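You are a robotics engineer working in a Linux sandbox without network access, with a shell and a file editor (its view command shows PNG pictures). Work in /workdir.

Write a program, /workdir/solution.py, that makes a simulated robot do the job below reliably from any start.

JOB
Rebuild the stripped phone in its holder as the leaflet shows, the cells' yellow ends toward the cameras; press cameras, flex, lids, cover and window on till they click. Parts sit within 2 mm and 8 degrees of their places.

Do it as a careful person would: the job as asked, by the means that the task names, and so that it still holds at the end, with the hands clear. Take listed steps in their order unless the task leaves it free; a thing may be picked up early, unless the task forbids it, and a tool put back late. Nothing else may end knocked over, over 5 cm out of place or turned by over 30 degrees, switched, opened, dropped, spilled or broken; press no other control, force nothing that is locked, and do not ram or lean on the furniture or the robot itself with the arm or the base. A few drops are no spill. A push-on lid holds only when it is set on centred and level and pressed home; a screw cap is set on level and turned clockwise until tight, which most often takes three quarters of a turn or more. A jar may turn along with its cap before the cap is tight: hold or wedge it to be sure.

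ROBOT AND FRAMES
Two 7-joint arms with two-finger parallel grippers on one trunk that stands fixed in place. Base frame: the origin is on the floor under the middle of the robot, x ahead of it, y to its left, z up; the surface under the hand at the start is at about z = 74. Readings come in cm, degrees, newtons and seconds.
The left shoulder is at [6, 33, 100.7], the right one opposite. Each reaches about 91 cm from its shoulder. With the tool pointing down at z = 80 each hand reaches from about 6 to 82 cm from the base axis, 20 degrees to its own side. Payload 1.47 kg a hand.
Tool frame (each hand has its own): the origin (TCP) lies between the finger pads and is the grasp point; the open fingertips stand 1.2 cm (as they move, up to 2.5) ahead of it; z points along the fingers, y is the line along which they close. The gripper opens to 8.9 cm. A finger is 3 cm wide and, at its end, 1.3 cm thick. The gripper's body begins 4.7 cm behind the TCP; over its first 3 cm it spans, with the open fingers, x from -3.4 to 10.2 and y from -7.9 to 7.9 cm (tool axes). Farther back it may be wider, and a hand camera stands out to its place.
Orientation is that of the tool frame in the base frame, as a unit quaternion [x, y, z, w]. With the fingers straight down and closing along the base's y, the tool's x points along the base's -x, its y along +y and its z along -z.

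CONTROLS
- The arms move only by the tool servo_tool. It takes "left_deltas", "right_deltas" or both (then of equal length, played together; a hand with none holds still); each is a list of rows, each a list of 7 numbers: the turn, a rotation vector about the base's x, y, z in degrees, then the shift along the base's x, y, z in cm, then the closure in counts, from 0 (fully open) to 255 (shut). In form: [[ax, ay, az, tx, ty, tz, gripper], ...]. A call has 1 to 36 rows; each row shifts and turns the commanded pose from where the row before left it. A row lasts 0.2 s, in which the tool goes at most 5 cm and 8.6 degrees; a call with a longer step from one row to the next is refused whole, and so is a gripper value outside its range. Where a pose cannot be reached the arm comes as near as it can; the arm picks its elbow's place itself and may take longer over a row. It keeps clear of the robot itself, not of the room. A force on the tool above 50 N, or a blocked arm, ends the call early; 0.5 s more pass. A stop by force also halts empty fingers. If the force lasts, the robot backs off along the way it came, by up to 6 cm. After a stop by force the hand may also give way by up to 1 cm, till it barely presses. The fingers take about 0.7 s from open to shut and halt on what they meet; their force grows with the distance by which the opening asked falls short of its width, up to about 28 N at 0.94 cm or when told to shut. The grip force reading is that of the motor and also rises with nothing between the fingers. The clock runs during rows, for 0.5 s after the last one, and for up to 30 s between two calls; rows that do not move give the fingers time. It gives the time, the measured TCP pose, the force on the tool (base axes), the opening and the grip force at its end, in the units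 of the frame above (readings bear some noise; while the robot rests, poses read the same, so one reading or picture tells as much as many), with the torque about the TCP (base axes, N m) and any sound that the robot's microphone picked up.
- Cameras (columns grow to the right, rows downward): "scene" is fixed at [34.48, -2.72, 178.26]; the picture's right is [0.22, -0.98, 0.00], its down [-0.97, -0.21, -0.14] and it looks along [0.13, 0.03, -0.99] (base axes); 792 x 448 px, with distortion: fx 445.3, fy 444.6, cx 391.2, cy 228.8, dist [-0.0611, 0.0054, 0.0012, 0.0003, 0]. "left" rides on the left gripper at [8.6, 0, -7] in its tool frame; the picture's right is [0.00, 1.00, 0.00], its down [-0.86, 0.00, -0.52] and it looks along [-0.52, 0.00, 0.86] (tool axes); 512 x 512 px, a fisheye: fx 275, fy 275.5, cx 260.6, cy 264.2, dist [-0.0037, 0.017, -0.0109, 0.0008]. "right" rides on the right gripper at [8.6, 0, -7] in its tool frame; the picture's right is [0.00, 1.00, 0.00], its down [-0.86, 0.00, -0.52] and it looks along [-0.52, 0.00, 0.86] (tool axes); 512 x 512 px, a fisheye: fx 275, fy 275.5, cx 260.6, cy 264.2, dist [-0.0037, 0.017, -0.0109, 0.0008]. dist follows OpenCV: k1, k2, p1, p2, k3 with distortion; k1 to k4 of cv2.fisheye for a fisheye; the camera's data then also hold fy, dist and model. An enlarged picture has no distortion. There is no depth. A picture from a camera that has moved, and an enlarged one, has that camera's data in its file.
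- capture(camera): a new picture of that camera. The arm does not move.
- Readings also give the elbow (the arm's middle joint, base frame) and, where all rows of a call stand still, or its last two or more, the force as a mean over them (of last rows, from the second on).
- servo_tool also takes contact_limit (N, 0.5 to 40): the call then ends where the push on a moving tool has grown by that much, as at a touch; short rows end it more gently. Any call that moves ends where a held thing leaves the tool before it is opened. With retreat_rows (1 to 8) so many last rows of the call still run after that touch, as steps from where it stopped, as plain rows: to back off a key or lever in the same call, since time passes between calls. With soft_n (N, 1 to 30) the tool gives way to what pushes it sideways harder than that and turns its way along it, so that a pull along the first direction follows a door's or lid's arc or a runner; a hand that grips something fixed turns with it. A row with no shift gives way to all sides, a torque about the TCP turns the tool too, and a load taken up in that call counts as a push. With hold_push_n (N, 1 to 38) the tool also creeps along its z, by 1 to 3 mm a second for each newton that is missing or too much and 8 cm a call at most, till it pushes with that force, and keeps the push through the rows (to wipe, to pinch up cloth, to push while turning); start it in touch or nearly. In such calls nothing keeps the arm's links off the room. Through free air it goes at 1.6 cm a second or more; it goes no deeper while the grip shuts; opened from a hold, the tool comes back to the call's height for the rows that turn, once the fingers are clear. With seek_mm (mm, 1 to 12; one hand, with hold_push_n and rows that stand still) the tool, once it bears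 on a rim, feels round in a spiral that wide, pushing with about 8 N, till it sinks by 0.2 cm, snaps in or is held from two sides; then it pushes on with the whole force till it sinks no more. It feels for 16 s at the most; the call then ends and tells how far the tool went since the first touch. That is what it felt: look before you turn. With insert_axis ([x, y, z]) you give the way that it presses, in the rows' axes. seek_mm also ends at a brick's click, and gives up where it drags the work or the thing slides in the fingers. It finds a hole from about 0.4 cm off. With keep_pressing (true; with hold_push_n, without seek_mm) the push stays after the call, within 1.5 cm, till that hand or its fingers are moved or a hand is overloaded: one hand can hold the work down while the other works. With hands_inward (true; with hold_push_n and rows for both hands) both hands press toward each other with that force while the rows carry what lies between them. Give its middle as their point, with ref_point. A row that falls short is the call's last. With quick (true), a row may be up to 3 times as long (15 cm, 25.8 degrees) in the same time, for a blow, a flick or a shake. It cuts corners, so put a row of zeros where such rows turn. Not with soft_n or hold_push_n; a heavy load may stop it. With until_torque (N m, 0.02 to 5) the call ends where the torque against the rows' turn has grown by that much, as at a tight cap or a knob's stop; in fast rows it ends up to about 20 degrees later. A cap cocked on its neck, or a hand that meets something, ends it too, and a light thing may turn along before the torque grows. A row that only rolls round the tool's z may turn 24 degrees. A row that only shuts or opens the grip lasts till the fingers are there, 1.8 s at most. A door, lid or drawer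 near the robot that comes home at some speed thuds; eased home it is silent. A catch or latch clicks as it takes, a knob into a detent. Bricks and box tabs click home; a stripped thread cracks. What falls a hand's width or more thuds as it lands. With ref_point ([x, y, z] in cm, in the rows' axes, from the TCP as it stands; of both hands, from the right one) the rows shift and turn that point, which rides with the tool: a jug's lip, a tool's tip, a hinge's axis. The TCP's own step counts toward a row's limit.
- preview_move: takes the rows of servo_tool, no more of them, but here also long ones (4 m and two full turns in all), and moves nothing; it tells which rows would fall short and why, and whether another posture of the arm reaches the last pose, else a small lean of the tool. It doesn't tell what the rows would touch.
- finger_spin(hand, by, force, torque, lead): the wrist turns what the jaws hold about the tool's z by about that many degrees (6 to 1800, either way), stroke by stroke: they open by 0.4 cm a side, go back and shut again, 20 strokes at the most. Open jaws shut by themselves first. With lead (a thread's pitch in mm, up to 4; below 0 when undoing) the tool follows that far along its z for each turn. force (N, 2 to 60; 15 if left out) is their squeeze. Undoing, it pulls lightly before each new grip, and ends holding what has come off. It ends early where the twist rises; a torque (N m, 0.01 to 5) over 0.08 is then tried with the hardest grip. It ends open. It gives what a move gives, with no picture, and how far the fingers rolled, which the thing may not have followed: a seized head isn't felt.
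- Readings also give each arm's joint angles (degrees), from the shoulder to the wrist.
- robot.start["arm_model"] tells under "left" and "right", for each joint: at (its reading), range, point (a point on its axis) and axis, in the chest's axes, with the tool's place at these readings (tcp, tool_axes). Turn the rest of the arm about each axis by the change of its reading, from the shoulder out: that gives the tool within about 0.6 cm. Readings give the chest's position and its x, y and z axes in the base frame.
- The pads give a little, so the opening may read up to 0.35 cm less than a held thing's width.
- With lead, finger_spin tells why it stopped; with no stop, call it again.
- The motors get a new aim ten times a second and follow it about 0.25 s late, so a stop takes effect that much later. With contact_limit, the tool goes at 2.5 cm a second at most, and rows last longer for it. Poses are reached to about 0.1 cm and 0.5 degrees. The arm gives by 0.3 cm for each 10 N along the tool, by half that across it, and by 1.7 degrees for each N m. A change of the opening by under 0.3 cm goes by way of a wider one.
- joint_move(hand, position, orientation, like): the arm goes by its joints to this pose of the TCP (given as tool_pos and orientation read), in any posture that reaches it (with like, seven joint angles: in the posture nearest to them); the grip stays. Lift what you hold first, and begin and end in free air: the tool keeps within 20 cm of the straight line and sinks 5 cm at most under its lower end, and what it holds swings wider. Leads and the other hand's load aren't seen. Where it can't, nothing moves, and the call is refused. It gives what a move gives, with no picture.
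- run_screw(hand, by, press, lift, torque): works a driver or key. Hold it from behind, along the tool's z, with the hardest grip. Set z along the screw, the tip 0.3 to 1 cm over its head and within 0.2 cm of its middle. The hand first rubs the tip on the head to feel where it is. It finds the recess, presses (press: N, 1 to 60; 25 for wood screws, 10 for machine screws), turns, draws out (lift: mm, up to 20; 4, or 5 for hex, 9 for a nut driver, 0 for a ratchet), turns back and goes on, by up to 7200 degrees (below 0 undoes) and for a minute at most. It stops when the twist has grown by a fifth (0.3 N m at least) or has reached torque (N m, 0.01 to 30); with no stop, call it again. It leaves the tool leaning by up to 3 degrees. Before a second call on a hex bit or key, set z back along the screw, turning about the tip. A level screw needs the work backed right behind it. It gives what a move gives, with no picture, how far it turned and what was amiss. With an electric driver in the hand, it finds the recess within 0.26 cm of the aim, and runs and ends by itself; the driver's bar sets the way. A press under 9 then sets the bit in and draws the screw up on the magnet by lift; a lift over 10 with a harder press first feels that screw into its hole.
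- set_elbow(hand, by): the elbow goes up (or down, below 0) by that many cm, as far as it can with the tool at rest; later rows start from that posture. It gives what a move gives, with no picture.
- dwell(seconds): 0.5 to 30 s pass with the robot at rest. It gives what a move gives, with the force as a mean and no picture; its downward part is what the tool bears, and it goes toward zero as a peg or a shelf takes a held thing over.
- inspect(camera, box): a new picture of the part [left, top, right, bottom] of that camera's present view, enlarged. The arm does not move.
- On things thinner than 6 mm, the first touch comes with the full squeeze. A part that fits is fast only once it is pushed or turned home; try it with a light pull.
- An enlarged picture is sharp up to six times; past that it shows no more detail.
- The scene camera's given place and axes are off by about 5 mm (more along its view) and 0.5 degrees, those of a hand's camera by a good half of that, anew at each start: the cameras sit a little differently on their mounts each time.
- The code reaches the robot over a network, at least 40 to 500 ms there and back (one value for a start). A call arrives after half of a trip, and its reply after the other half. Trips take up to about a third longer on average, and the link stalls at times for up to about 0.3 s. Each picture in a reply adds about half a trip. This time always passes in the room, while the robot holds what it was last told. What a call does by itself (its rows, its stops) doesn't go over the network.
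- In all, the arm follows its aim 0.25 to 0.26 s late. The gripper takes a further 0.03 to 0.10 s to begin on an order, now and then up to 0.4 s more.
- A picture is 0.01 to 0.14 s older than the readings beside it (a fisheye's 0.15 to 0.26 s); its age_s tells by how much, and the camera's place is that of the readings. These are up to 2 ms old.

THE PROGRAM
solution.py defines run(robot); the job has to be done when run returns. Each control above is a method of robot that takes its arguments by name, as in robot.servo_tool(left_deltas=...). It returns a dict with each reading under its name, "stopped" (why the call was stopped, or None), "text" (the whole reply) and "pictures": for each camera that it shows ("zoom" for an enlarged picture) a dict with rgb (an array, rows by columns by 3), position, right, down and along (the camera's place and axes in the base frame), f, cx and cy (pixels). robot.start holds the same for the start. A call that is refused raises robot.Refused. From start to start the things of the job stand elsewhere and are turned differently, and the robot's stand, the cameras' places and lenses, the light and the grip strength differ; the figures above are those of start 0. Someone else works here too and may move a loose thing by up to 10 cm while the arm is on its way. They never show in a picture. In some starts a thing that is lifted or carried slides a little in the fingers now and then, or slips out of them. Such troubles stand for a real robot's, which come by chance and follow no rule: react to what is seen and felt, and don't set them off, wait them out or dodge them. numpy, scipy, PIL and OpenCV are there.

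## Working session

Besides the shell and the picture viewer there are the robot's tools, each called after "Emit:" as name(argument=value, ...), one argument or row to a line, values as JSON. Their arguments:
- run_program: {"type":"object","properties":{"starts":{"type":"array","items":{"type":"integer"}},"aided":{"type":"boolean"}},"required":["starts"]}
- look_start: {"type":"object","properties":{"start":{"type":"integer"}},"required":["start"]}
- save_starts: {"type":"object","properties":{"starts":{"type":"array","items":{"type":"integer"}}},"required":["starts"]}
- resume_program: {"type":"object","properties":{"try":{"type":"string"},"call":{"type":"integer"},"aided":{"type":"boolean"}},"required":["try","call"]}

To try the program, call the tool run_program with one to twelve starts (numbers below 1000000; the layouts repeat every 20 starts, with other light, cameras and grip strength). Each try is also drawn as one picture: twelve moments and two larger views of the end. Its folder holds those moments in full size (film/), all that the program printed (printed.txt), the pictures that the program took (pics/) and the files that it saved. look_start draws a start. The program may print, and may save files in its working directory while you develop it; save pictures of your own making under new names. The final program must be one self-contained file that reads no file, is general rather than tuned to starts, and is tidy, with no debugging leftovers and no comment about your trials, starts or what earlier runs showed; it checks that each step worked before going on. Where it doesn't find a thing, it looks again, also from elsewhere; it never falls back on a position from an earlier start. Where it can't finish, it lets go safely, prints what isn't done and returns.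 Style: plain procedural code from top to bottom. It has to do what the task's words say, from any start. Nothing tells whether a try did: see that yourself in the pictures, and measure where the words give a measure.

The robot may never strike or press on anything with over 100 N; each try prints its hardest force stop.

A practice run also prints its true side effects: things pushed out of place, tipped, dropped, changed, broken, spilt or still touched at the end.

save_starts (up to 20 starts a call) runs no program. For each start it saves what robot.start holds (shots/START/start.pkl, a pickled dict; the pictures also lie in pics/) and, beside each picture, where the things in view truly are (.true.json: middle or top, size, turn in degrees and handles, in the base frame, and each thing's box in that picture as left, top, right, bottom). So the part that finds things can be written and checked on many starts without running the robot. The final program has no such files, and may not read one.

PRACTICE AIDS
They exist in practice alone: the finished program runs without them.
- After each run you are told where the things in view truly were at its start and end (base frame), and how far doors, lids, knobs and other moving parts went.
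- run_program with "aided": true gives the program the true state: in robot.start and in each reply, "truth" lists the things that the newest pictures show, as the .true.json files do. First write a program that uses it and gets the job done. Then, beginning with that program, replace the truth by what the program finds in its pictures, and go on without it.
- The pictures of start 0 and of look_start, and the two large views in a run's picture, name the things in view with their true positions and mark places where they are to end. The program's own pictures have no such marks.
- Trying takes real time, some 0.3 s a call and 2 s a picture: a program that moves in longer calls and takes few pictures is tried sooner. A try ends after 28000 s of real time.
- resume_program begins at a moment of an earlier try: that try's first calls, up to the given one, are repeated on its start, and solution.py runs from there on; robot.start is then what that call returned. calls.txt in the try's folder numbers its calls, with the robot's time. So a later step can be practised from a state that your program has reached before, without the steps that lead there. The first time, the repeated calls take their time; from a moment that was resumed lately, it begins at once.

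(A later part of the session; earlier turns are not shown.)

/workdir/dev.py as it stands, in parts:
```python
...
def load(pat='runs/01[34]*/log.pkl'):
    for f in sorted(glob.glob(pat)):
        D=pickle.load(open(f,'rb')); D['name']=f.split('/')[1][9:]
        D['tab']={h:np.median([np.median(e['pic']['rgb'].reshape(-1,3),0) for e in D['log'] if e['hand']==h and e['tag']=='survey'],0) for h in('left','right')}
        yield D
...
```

```bash
cd /workdir && cat tape.py traces.py exp1.py rp.py dev.py show.py mont.py; ls runs/016_start8 runs/016_start8/film | head -40; cat shots/8/*scene*.true.json 2>/dev/null | head -80; ls shots/8 shots/8/pics
```

```text
# ======== development only: logging, tracing, replay ========
import pickle as _pk, time as _tm, os as _os, glob as _gl, json as _js, sys as _sy
np.set_printoptions(precision=2, suppress=True, linewidth=220)
_OUT = []
def say(*a):
    _OUT.append(' '.join(str(x) for x in a))
def P(p):
    return None if p is None else '%s y%.1f t%.1f' % (p[:3, 3].round(2), yaw_of(p), tilt_of(p))
class EndOfTape(Exception): pass
class Tape:
    def __init__(s, robot, old=None, upto=None):
        s.robot, s.log, s.old = robot, [], None
        if old:
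            D = _pk.load(open(old + '/tape.pkl', 'rb')); s.old = D['log'][:upto]; s.start = D['start']
        else:
            s.start = robot.start
        s.Refused = robot.Refused if robot else ValueError
    def __getattr__(s, name):
        def call(**kw):
            n = len(s.log)
            if s.old is not None and n < len(s.old):
                e = s.old[n]
                if e['name'] != name: raise EndOfTape('diverged at %d: %s for %s' % (n, name, e['name']))
                s.log.append(e); r = dict(e['r'])
                if 'refused' in r: raise s.Refused(r['refused'])
                r['pictures'] = {k: dict(p, rgb=cv2.imdecode(p['rgb'], 1)) for k, p in r['pictures'].items()}
            else:
                if s.robot is None: raise EndOfTape('end')
                try: r = getattr(s.robot, name)(**kw)
                except s.Refused as x:
                    s.log.append(dict(name=name, kw=kw, r=dict(refused=str(x)))); say('   REFUSED', str(x)[:200]); raise
                keep = dict(r, pictures={k: dict(p, rgb=cv2.imencode('.jpg' if _JPG else '.png', p['rgb'], [cv2.IMWRITE_JPEG_QUALITY, 98])[1]) for k, p in r.get('pictures', {}).items()})
                s.log.append(dict(name=name, kw=kw, r=keep))
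            extra = [l for l in r['text'].split('\n') if not l.startswith(('t:', 'left_', 'right_', 'chest')) and 'joints allow a turn' not in l]
            extra = [l.replace('the force on the tool changed by as much as was asked; the commanded pose now lies on the row\'s line, as far along as the tool got', 'TOUCH').replace(' (right hand)', '').replace(' (left hand)', '') for l in extra]
            if extra and name != 'inspect': say('   #%d' % (n + 1), name, ' | '.join(extra)[:260])
            if 't' in r: s.last = r
            return r
        return call
_JPG = False
def trace(name, show):
    f = globals()[name]
    def g(*a, **k):
        r = f(*a, **k)
        try: say('#%d %s' % (len(_T.log), name), show(r, *a))
        except Exception as x: say(name, 'trace error', repr(x))
        return r
    globals()[name] = g
def main(robot, old=None, upto=None):
    global _T
    _T = Tape(robot, old, upto); t0 = _tm.process_time()
    try: _run(_T)
    except EndOfTape as x: say('END', x)
    except Exception:
        import traceback; say(traceback.format_exc()); print(traceback.format_exc()[-600:])
    say('cpu %.0f calls %d t %.0f' % (_tm.process_time() - t0, len(_T.log), _T.last['t']))
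    if robot is not None:
        st = dict(_T.start, pictures={k: dict(p, rgb=p['rgb'] if k != 'scene' else None) for k, p in _T.start['pictures'].items()})
        _pk.dump(dict(log=_T.log, start=st), open('tape.pkl', 'wb')); open('trace.txt', 'w').write('\n'.join(_OUT) + '\n'); print(_OUT[-1])
_run = run
RESUME = None
def run(robot):
    main(robot, *(RESUME or ()))
trace('calibrate', lambda r, job, hand: '%s %s %s | %s' % (hand['name'], (hand['mount'] - CAMERA)[:3, 3], turn_of(hand['mount'] @ inverse(CAMERA)), [P(p) for p in r]))
trace('survey', lambda r, job: '; '.join('%s %.2f %s' % (t['name'], t['score'], middle_of(t)[:2].round(1)) for t in believed(job)))
trace('search', lambda r, job, name, near: name)
trace('measure', lambda r, job, view, thing: '%s %s %.2f flat=%s' % (thing['name'], P(r[0]), r[1], r[2]))
trace('plan_fitting', lambda r, job, thing, seat: r and '%s take %d put %d off %.2f w %.1f room %.2f/%.2f depth %.2f gap %.2f' % (r['hand']['name'], r['take']['yaw'], r['put']['yaw'], r['take']['offset'], r['take']['width'], r['take']['room'], r['put']['room'], r['depth'], r['gap']))
trace('take', lambda r, job, thing, plan: '%s w %.2f f %.1f' % (P(r), _T.last[plan['hand']['name'] + '_width'], _T.last[plan['hand']['name'] + '_finger_force']) + ('' if r is None else ' depth %.2f' % (r[2, 3] + MODELS[thing['name']]['height'] + tip_drop(plan['take']['width']))))
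trace('sight_held', lambda r, job, hand, name, held: '%s | %s %.2f' % (P(r[0]), P(r[1]), r[2]))
trace('sight_seated', lambda r, job, hand, seat: '%s %s %.2f %.2f' % (seat, P(r[0]), r[1], r[2]))
def set_down(job, seat, plan, height, held):
    hand = plan["hand"]; n = hand['name']
    r = move(job, hand, shifted(hand["aim"], -UP * (height + 0.4)), step=0.1, contact_limit=3)
    say('   touch', r[n + '_wrist_force'], r[n + '_tool_pos'])
    sight_held(job, hand, SEATS[seat][0], held)
    if seat in CLICKING:
        for lim in (5, 10):
            r = move(job, hand, shifted(hand["aim"], -UP * 0.8), step=0.05, contact_limit=lim)
            say('   press', r[n + '_wrist_force'], r[n + '_tool_pos'])
            if 'click' in r['text']: break
        sight_held(job, hand, SEATS[seat][0], held)
# replay a run with hooks:  exec(open('rp.py').read()); rp(dir, own=True, hooks=...)
import sys,os
def rp(d,own=True,upto=None,setup=None):
    G={}
    exec(compile(open(d+'/solution.py' if own else '/workdir/solution.py').read(),'solution.py','exec'),G)
    G['VIEWS']=[]
    f=G['picture_of']
    def pic(job,hand,box):
        v=f(job,hand,box); G['JOB']=job; G['VIEWS'].append((len(G['_T'].log),dict(v,rgb=v['rgb'].clip(0,255).astype('u1'),aim=hand['aim'].copy(),name=hand['name'],filled=list(job['filled'])))); return v
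    G['picture_of']=pic
    if setup: setup(G)
    G['main'](None,d,upto)
    G['V']={n:v for n,v in G['VIEWS']}
    return G
import glob,pickle,os
for f in sorted(glob.glob('/workdir/src/*.py')): exec(compile(open(f).read(),f,'exec'))
np.set_printoptions(precision=3,suppress=True,linewidth=220)
NAME={'battery cell':'cell','vibration motor':'motor','flex bridge':'flex','copper shield lid':'copper lid','teal back cover':'cover','camera window':'window'}
def short(n): return NAME.get(n,n)
def rawview(e,tab=None):
    p=e['pic']; R=np.stack([p['right'],p['down'],p['along']],1); U,_,V=np.linalg.svd(R); R=U@V
    h=e['hand']; T=pose_at(e['r'][h+'_tool_pos'],axes=R@CAMR.T)
    C=(np.array(p['position'])+apply(T,[8.6,0,-7]))/2
    rgb=p['rgb'].astype('f4')
    if tab is not None: rgb=rgb*(TABLE_COLOUR/tab).astype('f4')
    return dict(rgb=rgb,pose=pose_at(C,axes=R),f=p['f'],centre=np.array([p['cx'],p['cy']]))
CAMR=np.array([[0,-.8557,-.5175],[1,0,0],[0,-.5175,.8557]])
def draw(view,items,rot=True):
    im=np.clip(view['rgb'],0,255).astype('u1')[...,::-1].copy()
    for edges,blocks,pose,col,*so in items:
        sh=visible_edges(view,edges,pose,blocks,so[0] if so else ())
        for u in project(view,apply(pose,sh[:,0]))[0]: cv2.circle(im,(int(u[0]*16),int(u[1]*16)),20,col,-1,cv2.LINE_AA,4)
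    return im[::-1,::-1].copy() if rot else im
def sheet(ims,size=340,out='tmp/m.png',labels=None,n=None):
    ims=[cv2.resize(i,(size,size),interpolation=cv2.INTER_AREA) for i in ims]
    for i,l in zip(ims,labels or []): cv2.putText(i,l,(3,14),0,.45,(0,255,255),1)
    n=n or min(len(ims),1700//size)
    while len(ims)%n: ims.append(ims[0]*0)
    cv2.imwrite(out,np.vstack([np.hstack(ims[i:i+n]) for i in range(0,len(ims),n)]))
def load(pat='runs/01[34]*/log.pkl'):
    for f in sorted(glob.glob(pat)):
        D=pickle.load(open(f,'rb')); D['name']=f.split('/')[1][9:]
        D['tab']={h:np.median([np.median(e['pic']['rgb'].reshape(-1,3),0) for e in D['log'] if e['hand']==h and e['tag']=='survey'],0) for h in('left','right')}
        yield D
exec(open('/workdir/gba.py').read())
import pickle,cv2,numpy as np,sys
D=pickle.load(open(sys.argv[1]+'/log.pkl','rb')); L=D['log']
sel=sys.argv[2]; size=int(sys.argv[3]) if len(sys.argv)>3 else 320
ims=[]
for i,e in enumerate(L):
    if (sel=='parts' and e['tag'] not in('survey','holder','fingers','x')) or e['tag'] in sel.split(','):
        im=e['pic']['rgb'][::-1,::-1,::-1]; h,w=im.shape[:2]
        im=cv2.copyMakeBorder(im,0,max(h,w)-h,0,max(h,w)-w,0)
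        im=cv2.resize(im,(size,size),interpolation=cv2.INTER_AREA); cv2.putText(im,'%d %s %s'%(i,e['hand'][0],e['tag']),(3,14),0,.5,(0,255,255),1); ims.append(im)
n=min(len(ims),1700//size)
while len(ims)%n: ims.append(ims[0]*0)
cv2.imwrite('tmp/m.png',np.vstack([np.hstack(ims[i:i+n]) for i in range(0,len(ims),n)]))
import sys,cv2,numpy as np
# usage: mont.py out cols [r] files...
out=sys.argv[1]; cols=int(sys.argv[2]); fs=sys.argv[3:]
rot=False
if fs[0]=='r': rot=True; fs=fs[1:]
ims=[]
for f in fs:
    im=cv2.imread(f)
    if rot: im=im[::-1,::-1].copy()
    cv2.putText(im,f.split('/')[-1][:-4],(3,14),0,0.45,(0,255,255),1)
    ims.append(im)
h=max(i.shape[0] for i in ims); w=max(i.shape[1] for i in ims)
ims=[cv2.copyMakeBorder(i,0,h-i.shape[0],0,w-i.shape[1],0) for i in ims]
while len(ims)%cols: ims.append(np.zeros_like(ims[0]))
cv2.imwrite(out,np.vstack([np.hstack(ims[i:i+cols]) for i in range(0,len(ims),cols)]))
runs/016_start8:
calls.txt
film
film.png
pics
printed.txt
solution.py
tape.pkl
trace.txt

runs/016_start8/film:
00_0s.png
01_53s.png
02_94s.png
03_166s.png
04_234s.png
05_373s.png
06_519s.png
07_752s.png
08_884s.png
09_1099s.png
10_1287s.png
11_1565s.png
shots/8:
pics
start.pkl

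shots/8/pics:
000_left.json
000_left.png
000_left.true.json
000_right.json
000_right.png
000_right.true.json
000_scene.json
000_scene.png
000_scene.true.json
```

```bash
cd /workdir && cat runs/016_start8/trace.txt | cut -c1-220 | head -230
```

```text
   #5 servo_tool right joints allow a turn about the tool's z of: [280.0, -70.0]
   #9 servo_tool right joints allow a turn about the tool's z of: [180.0, -170.0]
#11 calibrate right [ 0.32  0.3  -0.11] [0.01 0.17 0.18] | ['[38.56 -5.09 76.57] y-0.0 t0.1', '[38.52 -4.99 76.65] y-0.0 t0.1']
   #17 servo_tool left joints allow a turn about the tool's z of: [90.0, -300.0]
   #21 servo_tool left joints allow a turn about the tool's z of: [180.0, -170.0]
#23 calibrate left [-0.13 -0.47 -0.26] [ 0.16  0.11 -0.29] | ['[38.42 -5.03 76.6 ] y0.1 t0.2', '[38.45 -4.97 76.66] y0.1 t0.2']
#58 survey earpiece 0.79 [56.9  7.6]; flex 0.72 [ 28.5 -30.7]; cover 0.71 [ 41.2 -25. ]; copper lid 0.68 [25.6 -4.1]; cell 0.67 [26.3  3.2]; speaker lid 0.67 [ 57.2 -19.7]; loudspeaker 0.66 [61.6 -0.4]; wide camera 0.65 
#58 plan_fitting right take 180 put 180 off 0.00 w 2.4 room 0.88/0.34 depth 0.30 gap 0.00
   #61 servo_tool right joints allow a turn about the tool's z of: [240.0, -110.0]
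#62 measure cell [26.28  3.   73.87] y120.9 t0.6 0.93 flat=True
#62 plan_fitting right take 180 put 180 off 0.00 w 2.4 room 0.40/0.34 depth 0.30 gap 0.00
   #64 servo_tool right joints allow a turn about the tool's z of: [280.0, -120.0]
   #65 servo_tool right joints allow a turn about the tool's z of: [280.0, -120.0]
   #67 servo_tool right joints allow a turn about the tool's z of: [280.0, -120.0]
   #68 servo_tool right joints allow a turn about the tool's z of: [280.0, -120.0]
#69 take [-0.   0.  -2.7] y-180.0 t0.6 w 2.40 f 24.3 depth 0.34
   #70 servo_tool right joints allow a turn about the tool's z of: [280.0, -120.0]
   #71 servo_tool right joints allow a turn about the tool's z of: [230.0, -110.0]
   #73 servo_tool right joints allow a turn about the tool's z of: [140.0, -260.0]
#74 sight_held [-0.95  1.31  0.36] y0.2 t0.1 | [ 0.02  0.01 -2.7 ] y-179.9 t0.2 0.78
   #75 servo_tool right joints allow a turn about the tool's z of: [130.0, -220.0]
   #76 servo_tool right joints allow a turn about the tool's z of: [140.0, -260.0]
#77 sight_held [-0.92  1.4   0.5 ] y0.1 t0.2 | [ 0.03 -0.   -2.72] y-179.5 t0.4 0.79
   #78 servo_tool right joints allow a turn about the tool's z of: [130.0, -220.0]
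   #79 servo_tool right joints allow a turn about the tool's z of: [140.0, -260.0]
#80 sight_held [-0.93  1.4   0.49] y0.2 t0.2 | [ 0.03  0.   -2.73] y-179.5 t0.4 0.80
   #81 servo_tool right joints allow a turn about the tool's z of: [130.0, -220.0]
   #82 servo_tool right joints allow a turn about the tool's z of: [140.0, -260.0]
#83 sight_held [-0.99  1.42  0.42] y0.1 t0.1 | [ 0.04  0.01 -2.74] y-179.5 t0.2 0.80
   #84 servo_tool right joints allow a turn about the tool's z of: [130.0, -220.0]
   #85 servo_tool right joints allow a turn about the tool's z of: [140.0, -260.0]
#86 sight_held [-0.99  1.31  0.48] y-0.2 t0.0 | [ 0.06  0.01 -2.75] y-179.8 t0.1 0.82
   #87 servo_tool right joints allow a turn about the tool's z of: [130.0, -220.0]
   #88 servo_tool right joints allow a turn about the tool's z of: [140.0, -260.0]
   #89 servo_tool right joints allow a turn about the tool's z of: [140.0, -260.0] | stopped in row 6 (right hand): the force on the tool changed by as much as was asked; the commanded pose now lies on the row's line, as
   touch [-0.1, -0.6, -0.9] [37.65, -3.53, 79.3]
#90 sight_held [-0.98  1.42  0.03] y0.0 t0.2 | [ 0.05  0.01 -2.76] y-179.6 t0.1 0.72
   #91 servo_tool right joints allow a turn about the tool's z of: [140.0, -260.0]
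   #92 servo_tool right joints allow a turn about the tool's z of: [130.0, -260.0]
   #93 servo_tool right joints allow a turn about the tool's z of: [130.0, -220.0]
   #94 servo_tool right joints allow a turn about the tool's z of: [130.0, -220.0]
#95 sight_seated left cell [0.29 0.05 0.39] y-0.1 t2.9 0.93 0.93
#95 plan_fitting right take 270 put 270 off 0.00 w 5.4 room 0.39/0.34 depth 0.30 gap 0.00
   #97 servo_tool right joints allow a turn about the tool's z of: [50.0, -340.0]
#98 measure cell [45.54 18.93 73.88] y-174.9 t0.6 0.84 flat=True
#98 plan_fitting right take 270 put 270 off 0.00 w 5.4 room 0.41/0.34 depth 0.30 gap 0.00
   #100 servo_tool right joints allow a turn about the tool's z of: [50.0, -340.0]
   #101 servo_tool right joints allow a turn about the tool's z of: [60.0, -340.0]
   #103 servo_tool right joints allow a turn about the tool's z of: [60.0, -340.0]
   #104 servo_tool right joints allow a turn about the tool's z of: [60.0, -340.0]
#105 take [-0.01 -0.   -2.59] y90.0 t0.5 w 5.40 f 23.3 depth 0.16
   #106 servo_tool right joints allow a turn about the tool's z of: [60.0, -340.0]
   #107 servo_tool right joints allow a turn about the tool's z of: [50.0, -340.0]
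   #109 servo_tool right joints allow a turn about the tool's z of: [230.0, -130.0]
#110 sight_held [-1.02 -1.37  0.45] y-0.2 t0.9 | [-0.02 -0.01 -2.6 ] y89.9 t0.7 0.76
   #111 servo_tool right joints allow a turn about the tool's z of: [220.0, -130.0]
   #112 servo_tool right joints allow a turn about the tool's z of: [230.0, -130.0]
#113 sight_held [-0.88 -1.38  0.4 ] y-0.1 t1.0 | [-0.01 -0.01 -2.6 ] y90.0 t0.9 0.74
   #114 servo_tool right joints allow a turn about the tool's z of: [220.0, -120.0]
   #115 servo_tool right joints allow a turn about the tool's z of: [230.0, -130.0]
#116 sight_held [-0.91 -1.39  0.47] y0.3 t1.1 | [-0.02 -0.01 -2.6 ] y90.0 t0.9 0.75
   #117 servo_tool right joints allow a turn about the tool's z of: [220.0, -130.0]
   #118 servo_tool right joints allow a turn about the tool's z of: [230.0, -130.0]
#119 sight_held [-1.07 -1.39  0.49] y-0.3 t1.1 | [-0.01 -0.01 -2.6 ] y89.9 t0.9 0.76
   #120 servo_tool right joints allow a turn about the tool's z of: [220.0, -120.0]
   #121 servo_tool right joints allow a turn about the tool's z of: [230.0, -130.0]
#122 sight_held [-0.91 -1.36  0.46] y0.3 t1.1 | [-0.01 -0.01 -2.6 ] y90.0 t1.0 0.75
   #123 servo_tool right joints allow a turn about the tool's z of: [220.0, -130.0]
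   #124 servo_tool right joints allow a turn about the tool's z of: [230.0, -130.0]
   #125 servo_tool right joints allow a turn about the tool's z of: [230.0, -130.0] | stopped in row 7 (right hand): the force on the tool changed by as much as was asked; the commanded pose now lies on the row's line, a
   touch [-0.8, -0.2, -0.7] [37.51, -6.46, 79.22]
#126 sight_held [-0.89 -1.38  0.04] y0.3 t1.1 | [-0.02 -0.01 -2.6 ] y90.0 t1.0 0.69
   #127 servo_tool right joints allow a turn about the tool's z of: [230.0, -130.0]
   #128 servo_tool right joints allow a turn about the tool's z of: [230.0, -130.0]
   #129 servo_tool right joints allow a turn about the tool's z of: [220.0, -120.0]
   #130 servo_tool right joints allow a turn about the tool's z of: [220.0, -120.0]
#131 sight_seated right cell [-0.04  0.01  0.02] y0.1 t1.2 0.93 0.86
#131 plan_fitting right take 270 put 270 off 0.00 w 0.9 room 0.49/0.29 depth 0.26 gap 0.00
   #133 servo_tool right joints allow a turn about the tool's z of: [220.0, -170.0]
#134 measure front camera [26.3  25.16 74.  ] y8.1 t0.0 0.95 flat=True
#134 plan_fitting right take 270 put 270 off 0.00 w 0.9 room 0.48/0.29 depth 0.26 gap 0.00
   #136 servo_tool right joints allow a turn about the tool's z of: [230.0, -170.0]
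   #137 servo_tool right joints allow a turn about the tool's z of: [230.0, -170.0]
   #139 servo_tool right joints allow a turn about the tool's z of: [230.0, -170.0]
   #140 servo_tool right joints allow a turn about the tool's z of: [230.0, -170.0]
#141 take [ 0.06  0.11 -2.74] y90.3 t0.1 w 0.91 f 28.0 depth 0.24
   #142 servo_tool right joints allow a turn about the tool's z of: [230.0, -170.0]
   #143 servo_tool right joints allow a turn about the tool's z of: [230.0, -170.0]
   #145 servo_tool right joints allow a turn about the tool's z of: [270.0, -160.0]
#146 sight_held [ 5.43 -2.06  0.43] y0.4 t0.5 | [ 0.07  0.01 -2.74] y90.8 t0.3 0.78
   #147 servo_tool right joints allow a turn about the tool's z of: [270.0, -130.0]
   #148 servo_tool right joints allow a turn about the tool's z of: [270.0, -160.0]
#149 sight_held [ 5.45 -2.05  0.43] y0.2 t0.7 | [ 0.07  0.   -2.74] y91.2 t0.5 0.79
   #150 servo_tool right joints allow a turn about the tool's z of: [270.0, -130.0]
   #151 servo_tool right joints allow a turn about the tool's z of: [270.0, -130.0]
#152 sight_held [ 5.62 -2.1   0.56] y0.4 t0.8 | [ 0.07  0.   -2.74] y91.4 t0.6 0.81
   #153 servo_tool right joints allow a turn about the tool's z of: [270.0, -130.0]
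   #154 servo_tool right joints allow a turn about the tool's z of: [270.0, -130.0]
#155 sight_held [ 5.54 -2.09  0.42] y0.0 t0.6 | [ 0.07  0.   -2.74] y91.5 t0.8 0.81
   #156 servo_tool right joints allow a turn about the tool's z of: [270.0, -130.0]
   #157 servo_tool right joints allow a turn about the tool's z of: [270.0, -130.0]
#158 sight_held [ 5.54 -2.03  0.47] y0.2 t0.6 | [ 0.07  0.   -2.74] y91.6 t0.9 0.82
   #159 servo_tool right joints allow a turn about the tool's z of: [270.0, -130.0] | heard: snap | stopped in row 7 (right hand): the force on the tool changed by as much as was asked; the commanded pose now lies on the
   touch [-0.3, -1.8, 0.2] [44.1, -7.01, 79.33]
#160 sight_held [ 5.55 -2.24 -0.1 ] y0.1 t0.9 | [ 0.07 -0.   -2.74] y91.6 t1.1 0.73
   #161 servo_tool right joints allow a turn about the tool's z of: [270.0, -130.0] | stopped in row 5 (right hand): the force on the tool changed by as much as was asked; the commanded pose now lies on the row's line, a
   press [-0.2, -1.7, 0.1] [44.09, -7.01, 79.33]
   #162 servo_tool right joints allow a turn about the tool's z of: [270.0, -160.0] | stopped in row 8 (right hand): the force on the tool changed by as much as was asked; the commanded pose now lies on the row's line, a
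   press [-0.1, -0.8, -0.4] [44.09, -7.02, 79.33]
#163 sight_held [ 5.53 -2.21 -0.11] y0.2 t0.8 | [ 0.07 -0.   -2.74] y91.6 t1.0 0.73
   #164 servo_tool right joints allow a turn about the tool's z of: [270.0, -160.0]
   #165 servo_tool right joints allow a turn about the tool's z of: [270.0, -130.0]
   #166 servo_tool right joints allow a turn about the tool's z of: [270.0, -130.0]
   #167 servo_tool right joints allow a turn about the tool's z of: [270.0, -130.0]
#168 sight_seated front camera [-0.01  0.    0.06] y-1.4 t0.4 0.97 0.94
#168 plan_fitting right take 270 put 270 off -0.22 w 0.8 room 0.79/0.29 depth 0.26 gap 0.00
   #171 servo_tool right joints allow a turn about the tool's z of: [320.0, -70.0]
#172 measure earpiece [57.01  7.53 74.  ] y69.0 t0.0 0.99 flat=True
#172 plan_fitting right take 270 put 270 off -0.22 w 0.8 room 0.48/0.29 depth 0.26 gap 0.00
   #174 servo_tool right joints allow a turn about the tool's z of: [320.0, -70.0]
   #175 servo_tool right joints allow a turn about the tool's z of: [320.0, -70.0]
   #177 servo_tool right joints allow a turn about the tool's z of: [320.0, -70.0]
   #178 servo_tool right joints allow a turn about the tool's z of: [320.0, -70.0]
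#178 take None w 0.00 f 22.2
   #179 servo_tool right joints allow a turn about the tool's z of: [320.0, -70.0]
   #180 servo_tool right joints allow a turn about the tool's z of: [320.0, -70.0]
   #181 servo_tool right joints allow a turn about the tool's z of: [320.0, -70.0]
#181 plan_fitting right take 270 put 270 off -0.22 w 0.8 room 0.52/0.29 depth 0.26 gap 0.00
   #183 servo_tool right joints allow a turn about the tool's z of: [320.0, -70.0]
#184 measure earpiece [56.7   7.13 74.01] y69.1 t0.0 0.33 flat=True
#237 search earpiece
#237 plan_fitting None
   #241 servo_tool left joints allow a turn about the tool's z of: [110.0, -240.0]
#242 measure earpiece [45.02 18.77 73.29] y7.4 t2.7 0.00 flat=False
#280 search earpiece
#280 plan_fitting None
   #283 servo_tool right joints allow a turn about the tool's z of: [140.0, -210.0]
#284 measure earpiece [26.21  3.71 73.31] y120.2 t3.0 0.00 flat=False
#332 search earpiece
#332 plan_fitting right take 180 put 180 off 0.00 w 1.0 room 0.31/0.29 depth 0.26 gap 0.00
   #335 servo_tool right joints allow a turn about the tool's z of: [330.0, -90.0]
#336 measure usb board [28.39 17.7  74.06] y-171.0 t0.0 0.92 flat=True
#336 plan_fitting right take 180 put 180 off 0.00 w 1.0 room 0.35/0.29 depth 0.26 gap 0.00
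   #338 servo_tool right joints allow a turn about the tool's z of: [330.0, -90.0]
   #339 servo_tool right joints allow a turn about the tool's z of: [330.0, -90.0]
   #341 servo_tool right joints allow a turn about the tool's z of: [330.0, -90.0]
   #342 servo_tool right joints allow a turn about the tool's z of: [330.0, -90.0]
#343 take [-0.34  0.01 -2.85] y-179.6 t0.0 w 0.98 f 27.4 depth 0.14
   #344 servo_tool right joints allow a turn about the tool's z of: [330.0, -90.0]
   #345 servo_tool right joints allow a turn about the tool's z of: [330.0, -90.0]
   #347 servo_tool right joints allow a turn about the tool's z of: [130.0, -220.0]
#348 sight_held [-5.13  0.13  0.53] y-0.4 t0.1 | [-0.33 -0.01 -2.86] y179.8 t0.1 0.76
   #349 servo_tool right joints allow a turn about the tool's z of: [120.0, -220.0]
   #350 servo_tool right joints allow a turn about the tool's z of: [130.0, -220.0]
#351 sight_held [-5.05  0.14  0.32] y-0.6 t0.1 | [-0.32 -0.01 -2.87] y179.7 t0.0 0.73
   #352 servo_tool right joints allow a turn about the tool's z of: [130.0, -220.0] | stopped in row 6 (right hand): the force on the tool changed by as much as was asked; the commanded pose now lies on the row's line, a
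   touch [-0.2, -0.4, -0.5] [33.11, -4.79, 79.54]
#353 sight_held [-4.88  0.22  0.28] y-0.5 t0.1 | [-0.31 -0.01 -2.88] y179.7 t0.1 0.72
   #354 servo_tool right joints allow a turn about the tool's z of: [130.0, -220.0]
   #355 servo_tool right joints allow a turn about the tool's z of: [130.0, -220.0]
   #356 servo_tool right joints allow a turn about the tool's z of: [130.0, -220.0]
   #357 servo_tool right joints allow a turn about the tool's z of: [130.0, -220.0]
#358 sight_seated usb board [0.08 0.   0.09] y-0.1 t2.2 0.95 0.94
#358 plan_fitting right take 180 put 180 off 0.25 w 1.9 room 0.37/0.33 depth 0.30 gap 0.00
   #360 servo_tool right joints allow a turn about the tool's z of: [300.0, -120.0]
#361 measure main board [43.21 10.83 73.99] y140.0 t0.0 0.93 flat=True
#361 plan_fitting right take 180 put 180 off 0.25 w 1.9 room 0.39/0.33 depth 0.30 gap 0.00
   #363 servo_tool right joints allow a turn about the tool's z of: [300.0, -120.0]
   #364 servo_tool right joints allow a turn about the tool's z of: [300.0, -120.0]
   #366 servo_tool right joints allow a turn about the tool's z of: [300.0, -120.0]
   #367 servo_tool right joints allow a turn about the tool's z of: [300.0, -120.0]
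#368 take [-0.04 -0.29 -2.75] y-179.8 t0.1 w 1.87 f 25.1 depth 0.29
   #369 servo_tool right joints allow a turn about the tool's z of: [300.0, -120.0]
   #370 servo_tool right joints allow a turn about the tool's z of: [300.0, -120.0]
   #372 servo_tool right joints allow a turn about the tool's z of: [180.0, -220.0]
#373 sight_held [ 3.37 -0.97  0.45] y0.2 t0.4 | [-0.03 -0.3  -2.77] y-179.7 t0.4 0.69
   #374 servo_tool right joints allow a turn about the tool's z of: [140.0, -220.0]
   #375 servo_tool right joints allow a turn about the tool's z of: [180.0, -250.0]
#376 sight_held [ 3.61 -0.96  0.39] y-0.3 t0.6 | [-0.01 -0.3  -2.78] y-179.7 t0.5 0.72
   #377 servo_tool right joints allow a turn about the tool's z of: [140.0, -220.0]
   #378 servo_tool right joints allow a turn about the tool's z of: [180.0, -220.0]
#379 sight_held [ 3.39 -0.96  0.48] y0.3 t0.7 | [ 0.  -0.3 -2.8] y-179.7 t0.7 0.71
   #380 servo_tool right joints allow a turn about the tool's z of: [140.0, -220.0]
   #381 servo_tool right joints allow a turn about the tool's z of: [180.0, -220.0]
#382 sight_held [ 3.42 -0.92  0.45] y-0.3 t0.8 | [ 0.01 -0.3  -2.81] y-179.8 t0.7 0.72
   #383 servo_tool right joints allow a turn about the tool's z of: [140.0, -220.0]
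   #384 servo_tool right joints allow a turn about the tool's z of: [180.0, -220.0]
#385 sight_held [ 3.39 -0.97  0.45] y0.1 t0.9 | [ 0.02 -0.3  -2.82] y-179.9 t0.8 0.71
   #386 servo_tool right joints allow a turn about the tool's z of: [140.0, -220.0]
   #387 servo_tool right joints allow a turn about the tool's z of: [180.0, -220.0]
   #388 servo_tool right joints allow a turn about the tool's z of: [180.0, -250.0] | stopped in row 6 (right hand): the force on the tool changed by as much as was asked; the commanded pose now lies on the row's line, a
   touch [0.5, -0.5, -0.2] [41.98, -6.22, 79.45]
#389 sight_held [ 3.49 -0.94  0.11] y0.1 t0.9 | [ 0.03 -0.3  -2.83] y-179.9 t0.9 0.73
   #390 servo_tool right joints allow a turn about the tool's z of: [180.0, -250.0]
   #391 servo_tool right joints allow a turn about the tool's z of: [140.0, -220.0]
   #392 servo_tool right joints allow a turn about the tool's z of: [140.0, -220.0]
   #393 servo_tool right joints allow a turn about the tool's z of: [140.0, -220.0]
#394 sight_seated main board [ 0.   -0.01 -0.01] y-0.2 t0.4 0.96 0.84
#394 plan_fitting right take 180 put 180 off 0.00 w 1.2 room 0.62/0.49 depth 0.39 gap 0.00
   #396 servo_tool right joints allow a turn about the tool's z of: [250.0, -180.0]
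#397 measure zoom camera [40.3   3.84 74.04] y83.4 t0.0 0.98 flat=True
#397 plan_fitting right take 180 put 180 off 0.00 w 1.2 room 0.72/0.49 depth 0.39 gap 0.00
   #399 servo_tool right joints allow a turn about the tool's z of: [250.0, -180.0]
   #400 servo_tool right joints allow a turn about the tool's z of: [250.0, -180.0]
   #402 servo_tool right joints allow a turn about the tool's z of: [250.0, -180.0]
   #403 servo_tool right joints allow a turn about the tool's z of: [250.0, -180.0]
#404 take [ 0.14  0.   -2.84] y179.8 t0.0 w 1.16 f 24.2 depth 0.35
   #405 servo_tool right joints allow a turn about the tool's z of: [250.0, -180.0]
   #406 servo_tool right joints allow a turn about the tool's z of: [250.0, -180.0]
   #408 servo_tool right joints allow a turn about the tool's z of: [180.0, -250.0]
#409 sight_held [3.54 1.81 0.43] y-0.1 t0.2 | [ 0.14  0.   -2.84] y179.6 t0.1 0.83
   #410 servo_tool right joints allow a turn about the tool's z of: [180.0, -250.0] | stopped in row 7 (right hand): the force on the tool changed by as much as was asked; the commanded pose now lies on the row's line, a
   touch [-0.3, 0.6, 0.8] [42.2, -3.2, 79.57]
#411 sight_held [3.55 1.84 0.08] y-0.2 t0.2 | [ 0.15  0.   -2.84] y179.5 t0.1 0.81
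   #412 servo_tool right joints allow a turn about the tool's z of: [180.0, -250.0] | heard: snap | stopped in row 5 (right hand): the force on the tool changed by as much as was asked; the commanded pose now lies on the
   press [1.2, 1.1, 1.1] [42.15, -3.1, 79.44]
   #413 servo_tool right joints allow a turn about the tool's z of: [180.0, -250.0] | stopped in row 10 (right hand): the force on the tool changed by as much as was asked; the commanded pose now lies on the row's line, 
   press [0.2, -0.3, 1.2] [42.16, -3.1, 79.44]
#414 sight_held [ 3.49  1.83 -0.02] y-0.7 t0.2 | [ 0.15  0.   -2.85] y179.4 t0.2 0.83
   #415 servo_tool right joints allow a turn about the tool's z of: [180.0, -250.0]
   #416 servo_tool right joints allow a turn about the tool's z of: [180.0, -250.0]
   #417 servo_tool right joints allow a turn about the tool's z of: [140.0, -220.0]
   #418 servo_tool right joints allow a turn about the tool's z of: [140.0, -220.0]
#419 sight_seated zoom camera [-0.    0.01  0.03] y0.2 t0.2 0.98 0.90
#419 plan_fitting right take 180 put 0 off 0.95 w 1.5 room 0.58/0.49 depth 0.39 gap 0.00
   #421 servo_tool right joints allow a turn about the tool's z of: [240.0, -160.0]
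#422 measure wide camera [35.32  4.77 74.02] y73.4 t0.0 0.93 flat=True
#422 plan_fitting right take 180 put 0 off 0.95 w 1.5 room 0.70/0.49 depth 0.39 gap 0.00
   #424 servo_tool right joints allow a turn about the tool's z of: [240.0, -190.0]
   #425 servo_tool right joints allow a turn about the tool's z of: [240.0, -190.0]
```

```bash
cd /workdir && python3 -c "
import json
for s in (8,):
    d=json.load(open(f'shots/{s}/pics/000_scene.true.json'))
    for t in (d if isinstance(d,list) else d.get('things',d)): print(json.dumps(t)[:420])
"; sed -n 230,500p runs/016_start8/trace.txt | grep -v "joints allow a turn about the tool's z of: \[[-0-9., ]*\]$" | cut -c1-200 | head -90
```

```text
{"name": "battery cell", "centre": [26.3, 3.1, 74.3], "size": [2.4, 5.4, 0.6], "yaw": 31.0, "tilt": 0, "foot_top_z": [74.0, 74.5], "box": [411, 282, 424, 311]}
{"name": "battery cell", "centre": [45.6, 18.9, 74.3], "size": [2.4, 5.4, 0.6], "yaw": 95.0, "tilt": 0, "foot_top_z": [74.0, 74.5], "box": [278, 302, 303, 323]}
{"name": "earpiece", "centre": [56.9, 7.6, 74.3], "size": [1.6, 0.8, 0.5], "yaw": -21.0, "tilt": 0, "foot_top_z": [74.0, 74.5], "box": [270, 225, 277, 234]}
{"name": "main board", "centre": [43.2, 10.9, 74.3], "size": [3.2, 2.6, 0.6], "yaw": 50.0, "tilt": 0, "foot_top_z": [74.0, 74.5], "box": [313, 274, 332, 291]}
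{"name": "usb board", "centre": [28.3, 17.7, 74.3], "size": [1.9, 1.9, 0.6], "yaw": 99.0, "tilt": 0, "foot_top_z": [74.0, 74.5], "box": [360, 349, 373, 362]}
{"name": "loudspeaker", "centre": [61.5, -0.2, 74.3], "size": [1.4, 1.9, 0.5], "yaw": -93.0, "tilt": 0, "foot_top_z": [74.0, 74.5], "box": [272, 180, 283, 191]}
{"name": "vibration motor", "centre": [28.0, -13.8, 74.3], "size": [1.1, 1.1, 0.5], "yaw": -98.0, "tilt": 0, "foot_top_z": [74.0, 74.5], "box": [453, 217, 460, 222]}
{"name": "front camera", "centre": [26.3, 25.3, 74.3], "size": [0.9, 0.9, 0.5], "yaw": 8.0, "tilt": 0, "foot_top_z": [74.0, 74.5], "box": [350, 393, 357, 400]}
{"name": "wide camera", "centre": [35.3, 4.8, 74.4], "size": [1.5, 1.5, 0.7], "yaw": -17.0, "tilt": 0, "foot_top_z": [74.0, 74.7], "box": [369, 273, 379, 284]}
{"name": "zoom camera", "centre": [40.3, 3.9, 74.4], "size": [1.2, 1.2, 0.7], "yaw": 83.0, "tilt": 0, "foot_top_z": [74.0, 74.7], "box": [351, 256, 359, 265]}
{"name": "flex bridge", "centre": [28.5, -30.7, 74.3], "size": [1.0, 7.4, 0.6], "yaw": 123.0, "tilt": 0, "foot_top_z": [74.0, 74.5], "box": [480, 147, 516, 152]}
{"name": "copper shield lid", "centre": [25.7, -4.1, 74.2], "size": [2.2, 1.7, 0.5], "yaw": -13.0, "tilt": 0, "foot_top_z": [74.0, 74.4], "box": [434, 260, 447, 274]}
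{"name": "speaker lid", "centre": [57.2, -19.7, 74.2], "size": [1.7, 2.2, 0.4], "yaw": -80.0, "tilt": 0, "foot_top_z": [74.0, 74.4], "box": [344, 113, 357, 125]}
{"name": "teal back cover", "centre": [41.1, -24.9, 74.5], "size": [5.9, 12.8, 1.0], "yaw": -50.0, "tilt": 0, "foot_top_z": [74.0, 75.0], "box": [397, 121, 464, 157]}
{"name": "camera window", "centre": [34.4, 16.1, 74.2], "size": [2.1, 3.8, 0.4], "yaw": 169.0, "tilt": 0, "foot_top_z": [74.0, 74.4], "box": [334, 320, 355, 341]}
{"name": "parts rest", "centre": [53.5, -5.0, 74.5], "size": [16.0, 5.0, 1.1], "yaw": -90.0, "tilt": 0, "foot_top_z": [74.0, 75.1], "box": [292, 149, 357, 227]}
#429 take [-0.93  0.01 -2.84] y179.4 t0.2 w 1.51 f 20.8 depth 0.35
#434 sight_held [5.14 1.82 0.39] y-179.6 t0.4 | [-0.93  0.01 -2.85] y179.6 t0.2 0.83
#437 sight_held [5.28 1.79 0.52] y-179.9 t0.3 | [-0.92  0.01 -2.86] y179.8 t0.2 0.80
#440 sight_held [5.29 1.81 0.42] y-179.8 t0.3 | [-0.91  0.01 -2.87] y179.9 t0.1 0.82
#443 sight_held [5.31 1.79 0.37] y180.0 t0.2 | [-0.91  0.01 -2.88] y180.0 t0.1 0.82
#446 sight_held [5.21 1.88 0.54] y179.9 t0.2 | [-0.91  0.01 -2.88] y179.9 t0.1 0.82
   #449 servo_tool right joints allow a turn about the tool's z of: [360.0, -70.0] | heard: snap | stopped in row 7 (right hand): the force on the tool changed by as much as was asked; the commanded p
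   touch [0.7, -0.5, -1.0] [44.72, -3.24, 79.44]
#450 sight_held [ 5.3   1.82 -0.01] y-180.0 t0.1 | [-0.91  0.01 -2.88] y-179.9 t0.1 0.76
   #451 servo_tool right joints allow a turn about the tool's z of: [360.0, -70.0] | stopped in row 8 (right hand): the force on the tool changed by as much as was asked; the commanded pose now lies o
   press [0.7, 1.2, -0.2] [44.72, -3.23, 79.44]
   #452 servo_tool right joints allow a turn about the tool's z of: [360.0, -70.0] | stopped in row 11 (right hand): the force on the tool changed by as much as was asked; the commanded pose now lies 
   press [-0.5, 0.5, -0.4] [44.72, -3.23, 79.44]
#453 sight_held [ 5.31  1.82 -0.01] y-179.9 t0.1 | [-0.91  0.01 -2.88] y-179.9 t0.1 0.76
#458 sight_seated wide camera [ 0.02 -0.    0.03] y-0.0 t0.4 0.94 0.94
#458 plan_fitting right take 240 put 180 off 0.27 w 1.1 room 0.40/0.00 depth 0.22 gap 0.25
#461 measure motor [ 28.1  -13.86  74.02] y1.5 t0.1 0.98 flat=True
#461 plan_fitting right take 225 put 180 off 0.27 w 1.1 room 0.51/0.00 depth 0.22 gap 0.25
#467 take None w 0.16 f 0.1
#470 plan_fitting right take 225 put 180 off 0.27 w 1.1 room 0.49/0.00 depth 0.22 gap 0.25
#473 measure motor [ 27.4  -13.22  74.  ] y-0.2 t0.1 0.98 flat=True
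#473 plan_fitting right take 225 put 180 off 0.27 w 1.1 room 0.48/0.00 depth 0.22 gap 0.25
#480 take [-0.21  0.   -2.78] y135.1 t0.2 w 1.08 f 20.6 depth 0.21
#485 sight_held [-5.13  1.93  0.59] y-44.7 t0.4 | [-0.21 -0.   -2.78] y135.1 t0.3 0.77
#488 sight_held [-5.23  1.98  0.38] y-44.7 t0.5 | [-0.21  0.   -2.78] y135.1 t0.4 0.80
   #489 servo_tool right joints allow a turn about the tool's z of: [130.0, -230.0] | stopped in row 5 (right hand): the force on the tool changed by as much as was asked; the commanded pose now lies 
   touch [-0.3, 0.1, 0.4] [32.97, -3.09, 79.69]
#490 sight_held [-5.22  2.01  0.21] y-44.6 t0.6 | [-0.21 -0.01 -2.78] y135.1 t0.5 0.79
#494 sight_seated motor [-0.01  0.02  0.03] y-0.0 t1.5 0.94 0.90
#494 plan_fitting right take 0 put 180 off 0.38 w 1.4 room 0.42/0.00 depth 0.22 gap 0.25
#498 measure loudspeaker [61.61 -0.27 74.03] y-3.4 t0.2 0.93 flat=True
#498 plan_fitting right take 0 put 180 off 0.38 w 1.4 room 0.52/0.00 depth 0.22 gap 0.25
#505 take [-0.29  0.   -2.87] y-0.1 t0.0 w 1.43 f 23.9 depth 0.13
   #509 joint_move stopped (right hand): the held thing left the tool; the commanded pose is now the measured one
#560 search loudspeaker
#612 search loudspeaker
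#664 search loudspeaker
#664 plan_fitting right take 180 put 180 off 0.00 w 1.0 room 0.34/0.15 depth 0.22 gap 0.10
#668 measure flex [ 28.56 -30.78  74.02] y32.9 t1.2 0.98 flat=True
#668 plan_fitting right take 180 put 180 off 0.00 w 1.0 room 0.55/0.15 depth 0.22 gap 0.10
#674 take None w 0.01 f 21.9
#677 plan_fitting right take 180 put 180 off 0.00 w 1.0 room 0.57/0.15 depth 0.22 gap 0.10
#680 measure flex [ 28.74 -31.45  74.72] y33.7 t7.4 0.60 flat=False
#680 plan_fitting right take 180 put 180 off 0.00 w 1.0 room 1.25/0.15 depth 0.22 gap 0.10
#686 take None w 0.00 f 22.8
#689 plan_fitting right take 180 put 180 off 0.00 w 1.0 room 1.25/0.15 depth 0.22 gap 0.10
#692 measure flex [ 29.23 -31.11  74.39] y33.9 t15.5 0.42 flat=False
#732 search flex
#732 plan_fitting right take 180 put 180 off 0.00 w 1.0 room 0.35/0.15 depth 0.22 gap 0.10
#737 measure flex [ 29.56 -31.33  73.96] y40.0 t0.1 0.16 flat=True
#777 search flex
#777 plan_fitting right take 270 put 270 off 0.00 w 2.2 room 0.67/0.05 depth 0.22 gap 0.20
#782 measure speaker lid [ 57.12 -19.64  74.11] y9.7 t0.1 0.96 flat=True
#782 plan_fitting right take 270 put 270 off 0.00 w 2.2 room 0.49/0.05 depth 0.22 gap 0.20
   #788 servo_tool right joints allow a turn about the tool's z of: [300.0, -130.0] | stopped in row 3 (right hand): the held thing left the tool; the commanded pose is now the measured one
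#788 take None w 1.33 f 0.5
#791 plan_fitting right take 270 put 270 off 0.00 w 2.2 room 0.47/0.05 depth 0.22 gap 0.20
#794 measure speaker lid [ 56.92 -19.75  74.11] y9.6 t0.1 0.96 flat=True
#794 plan_fitting right take 270 put 270 off 0.00 w 2.2 room 0.49/0.05 depth 0.22 gap 0.20
#800 take None w 1.32 f 0.3
#803 plan_fitting None
#806 measure speaker lid [ 56.72 -19.78  74.13] y10.5 t0.1 0.96 flat=True
#806 plan_fitting None
Traceback (most recent call last):
  File "solution.py", line 1325, in main
    try: _run(_T)
         ~~~~^^^^
  File "solution.py", line 1260, in run
    install(job, seat)
    ~~~~~~~^^^^^^^^^^^
  File "solution.py", line 1235, in install
    travel(job, plan["hand"], at_height(plan["take"]["point"], travel_height(job)))
                ~~~~^^^^^^^^
TypeError: 'NoneType' object is not subscriptable

cpu 56 calls 806 t 1564
```

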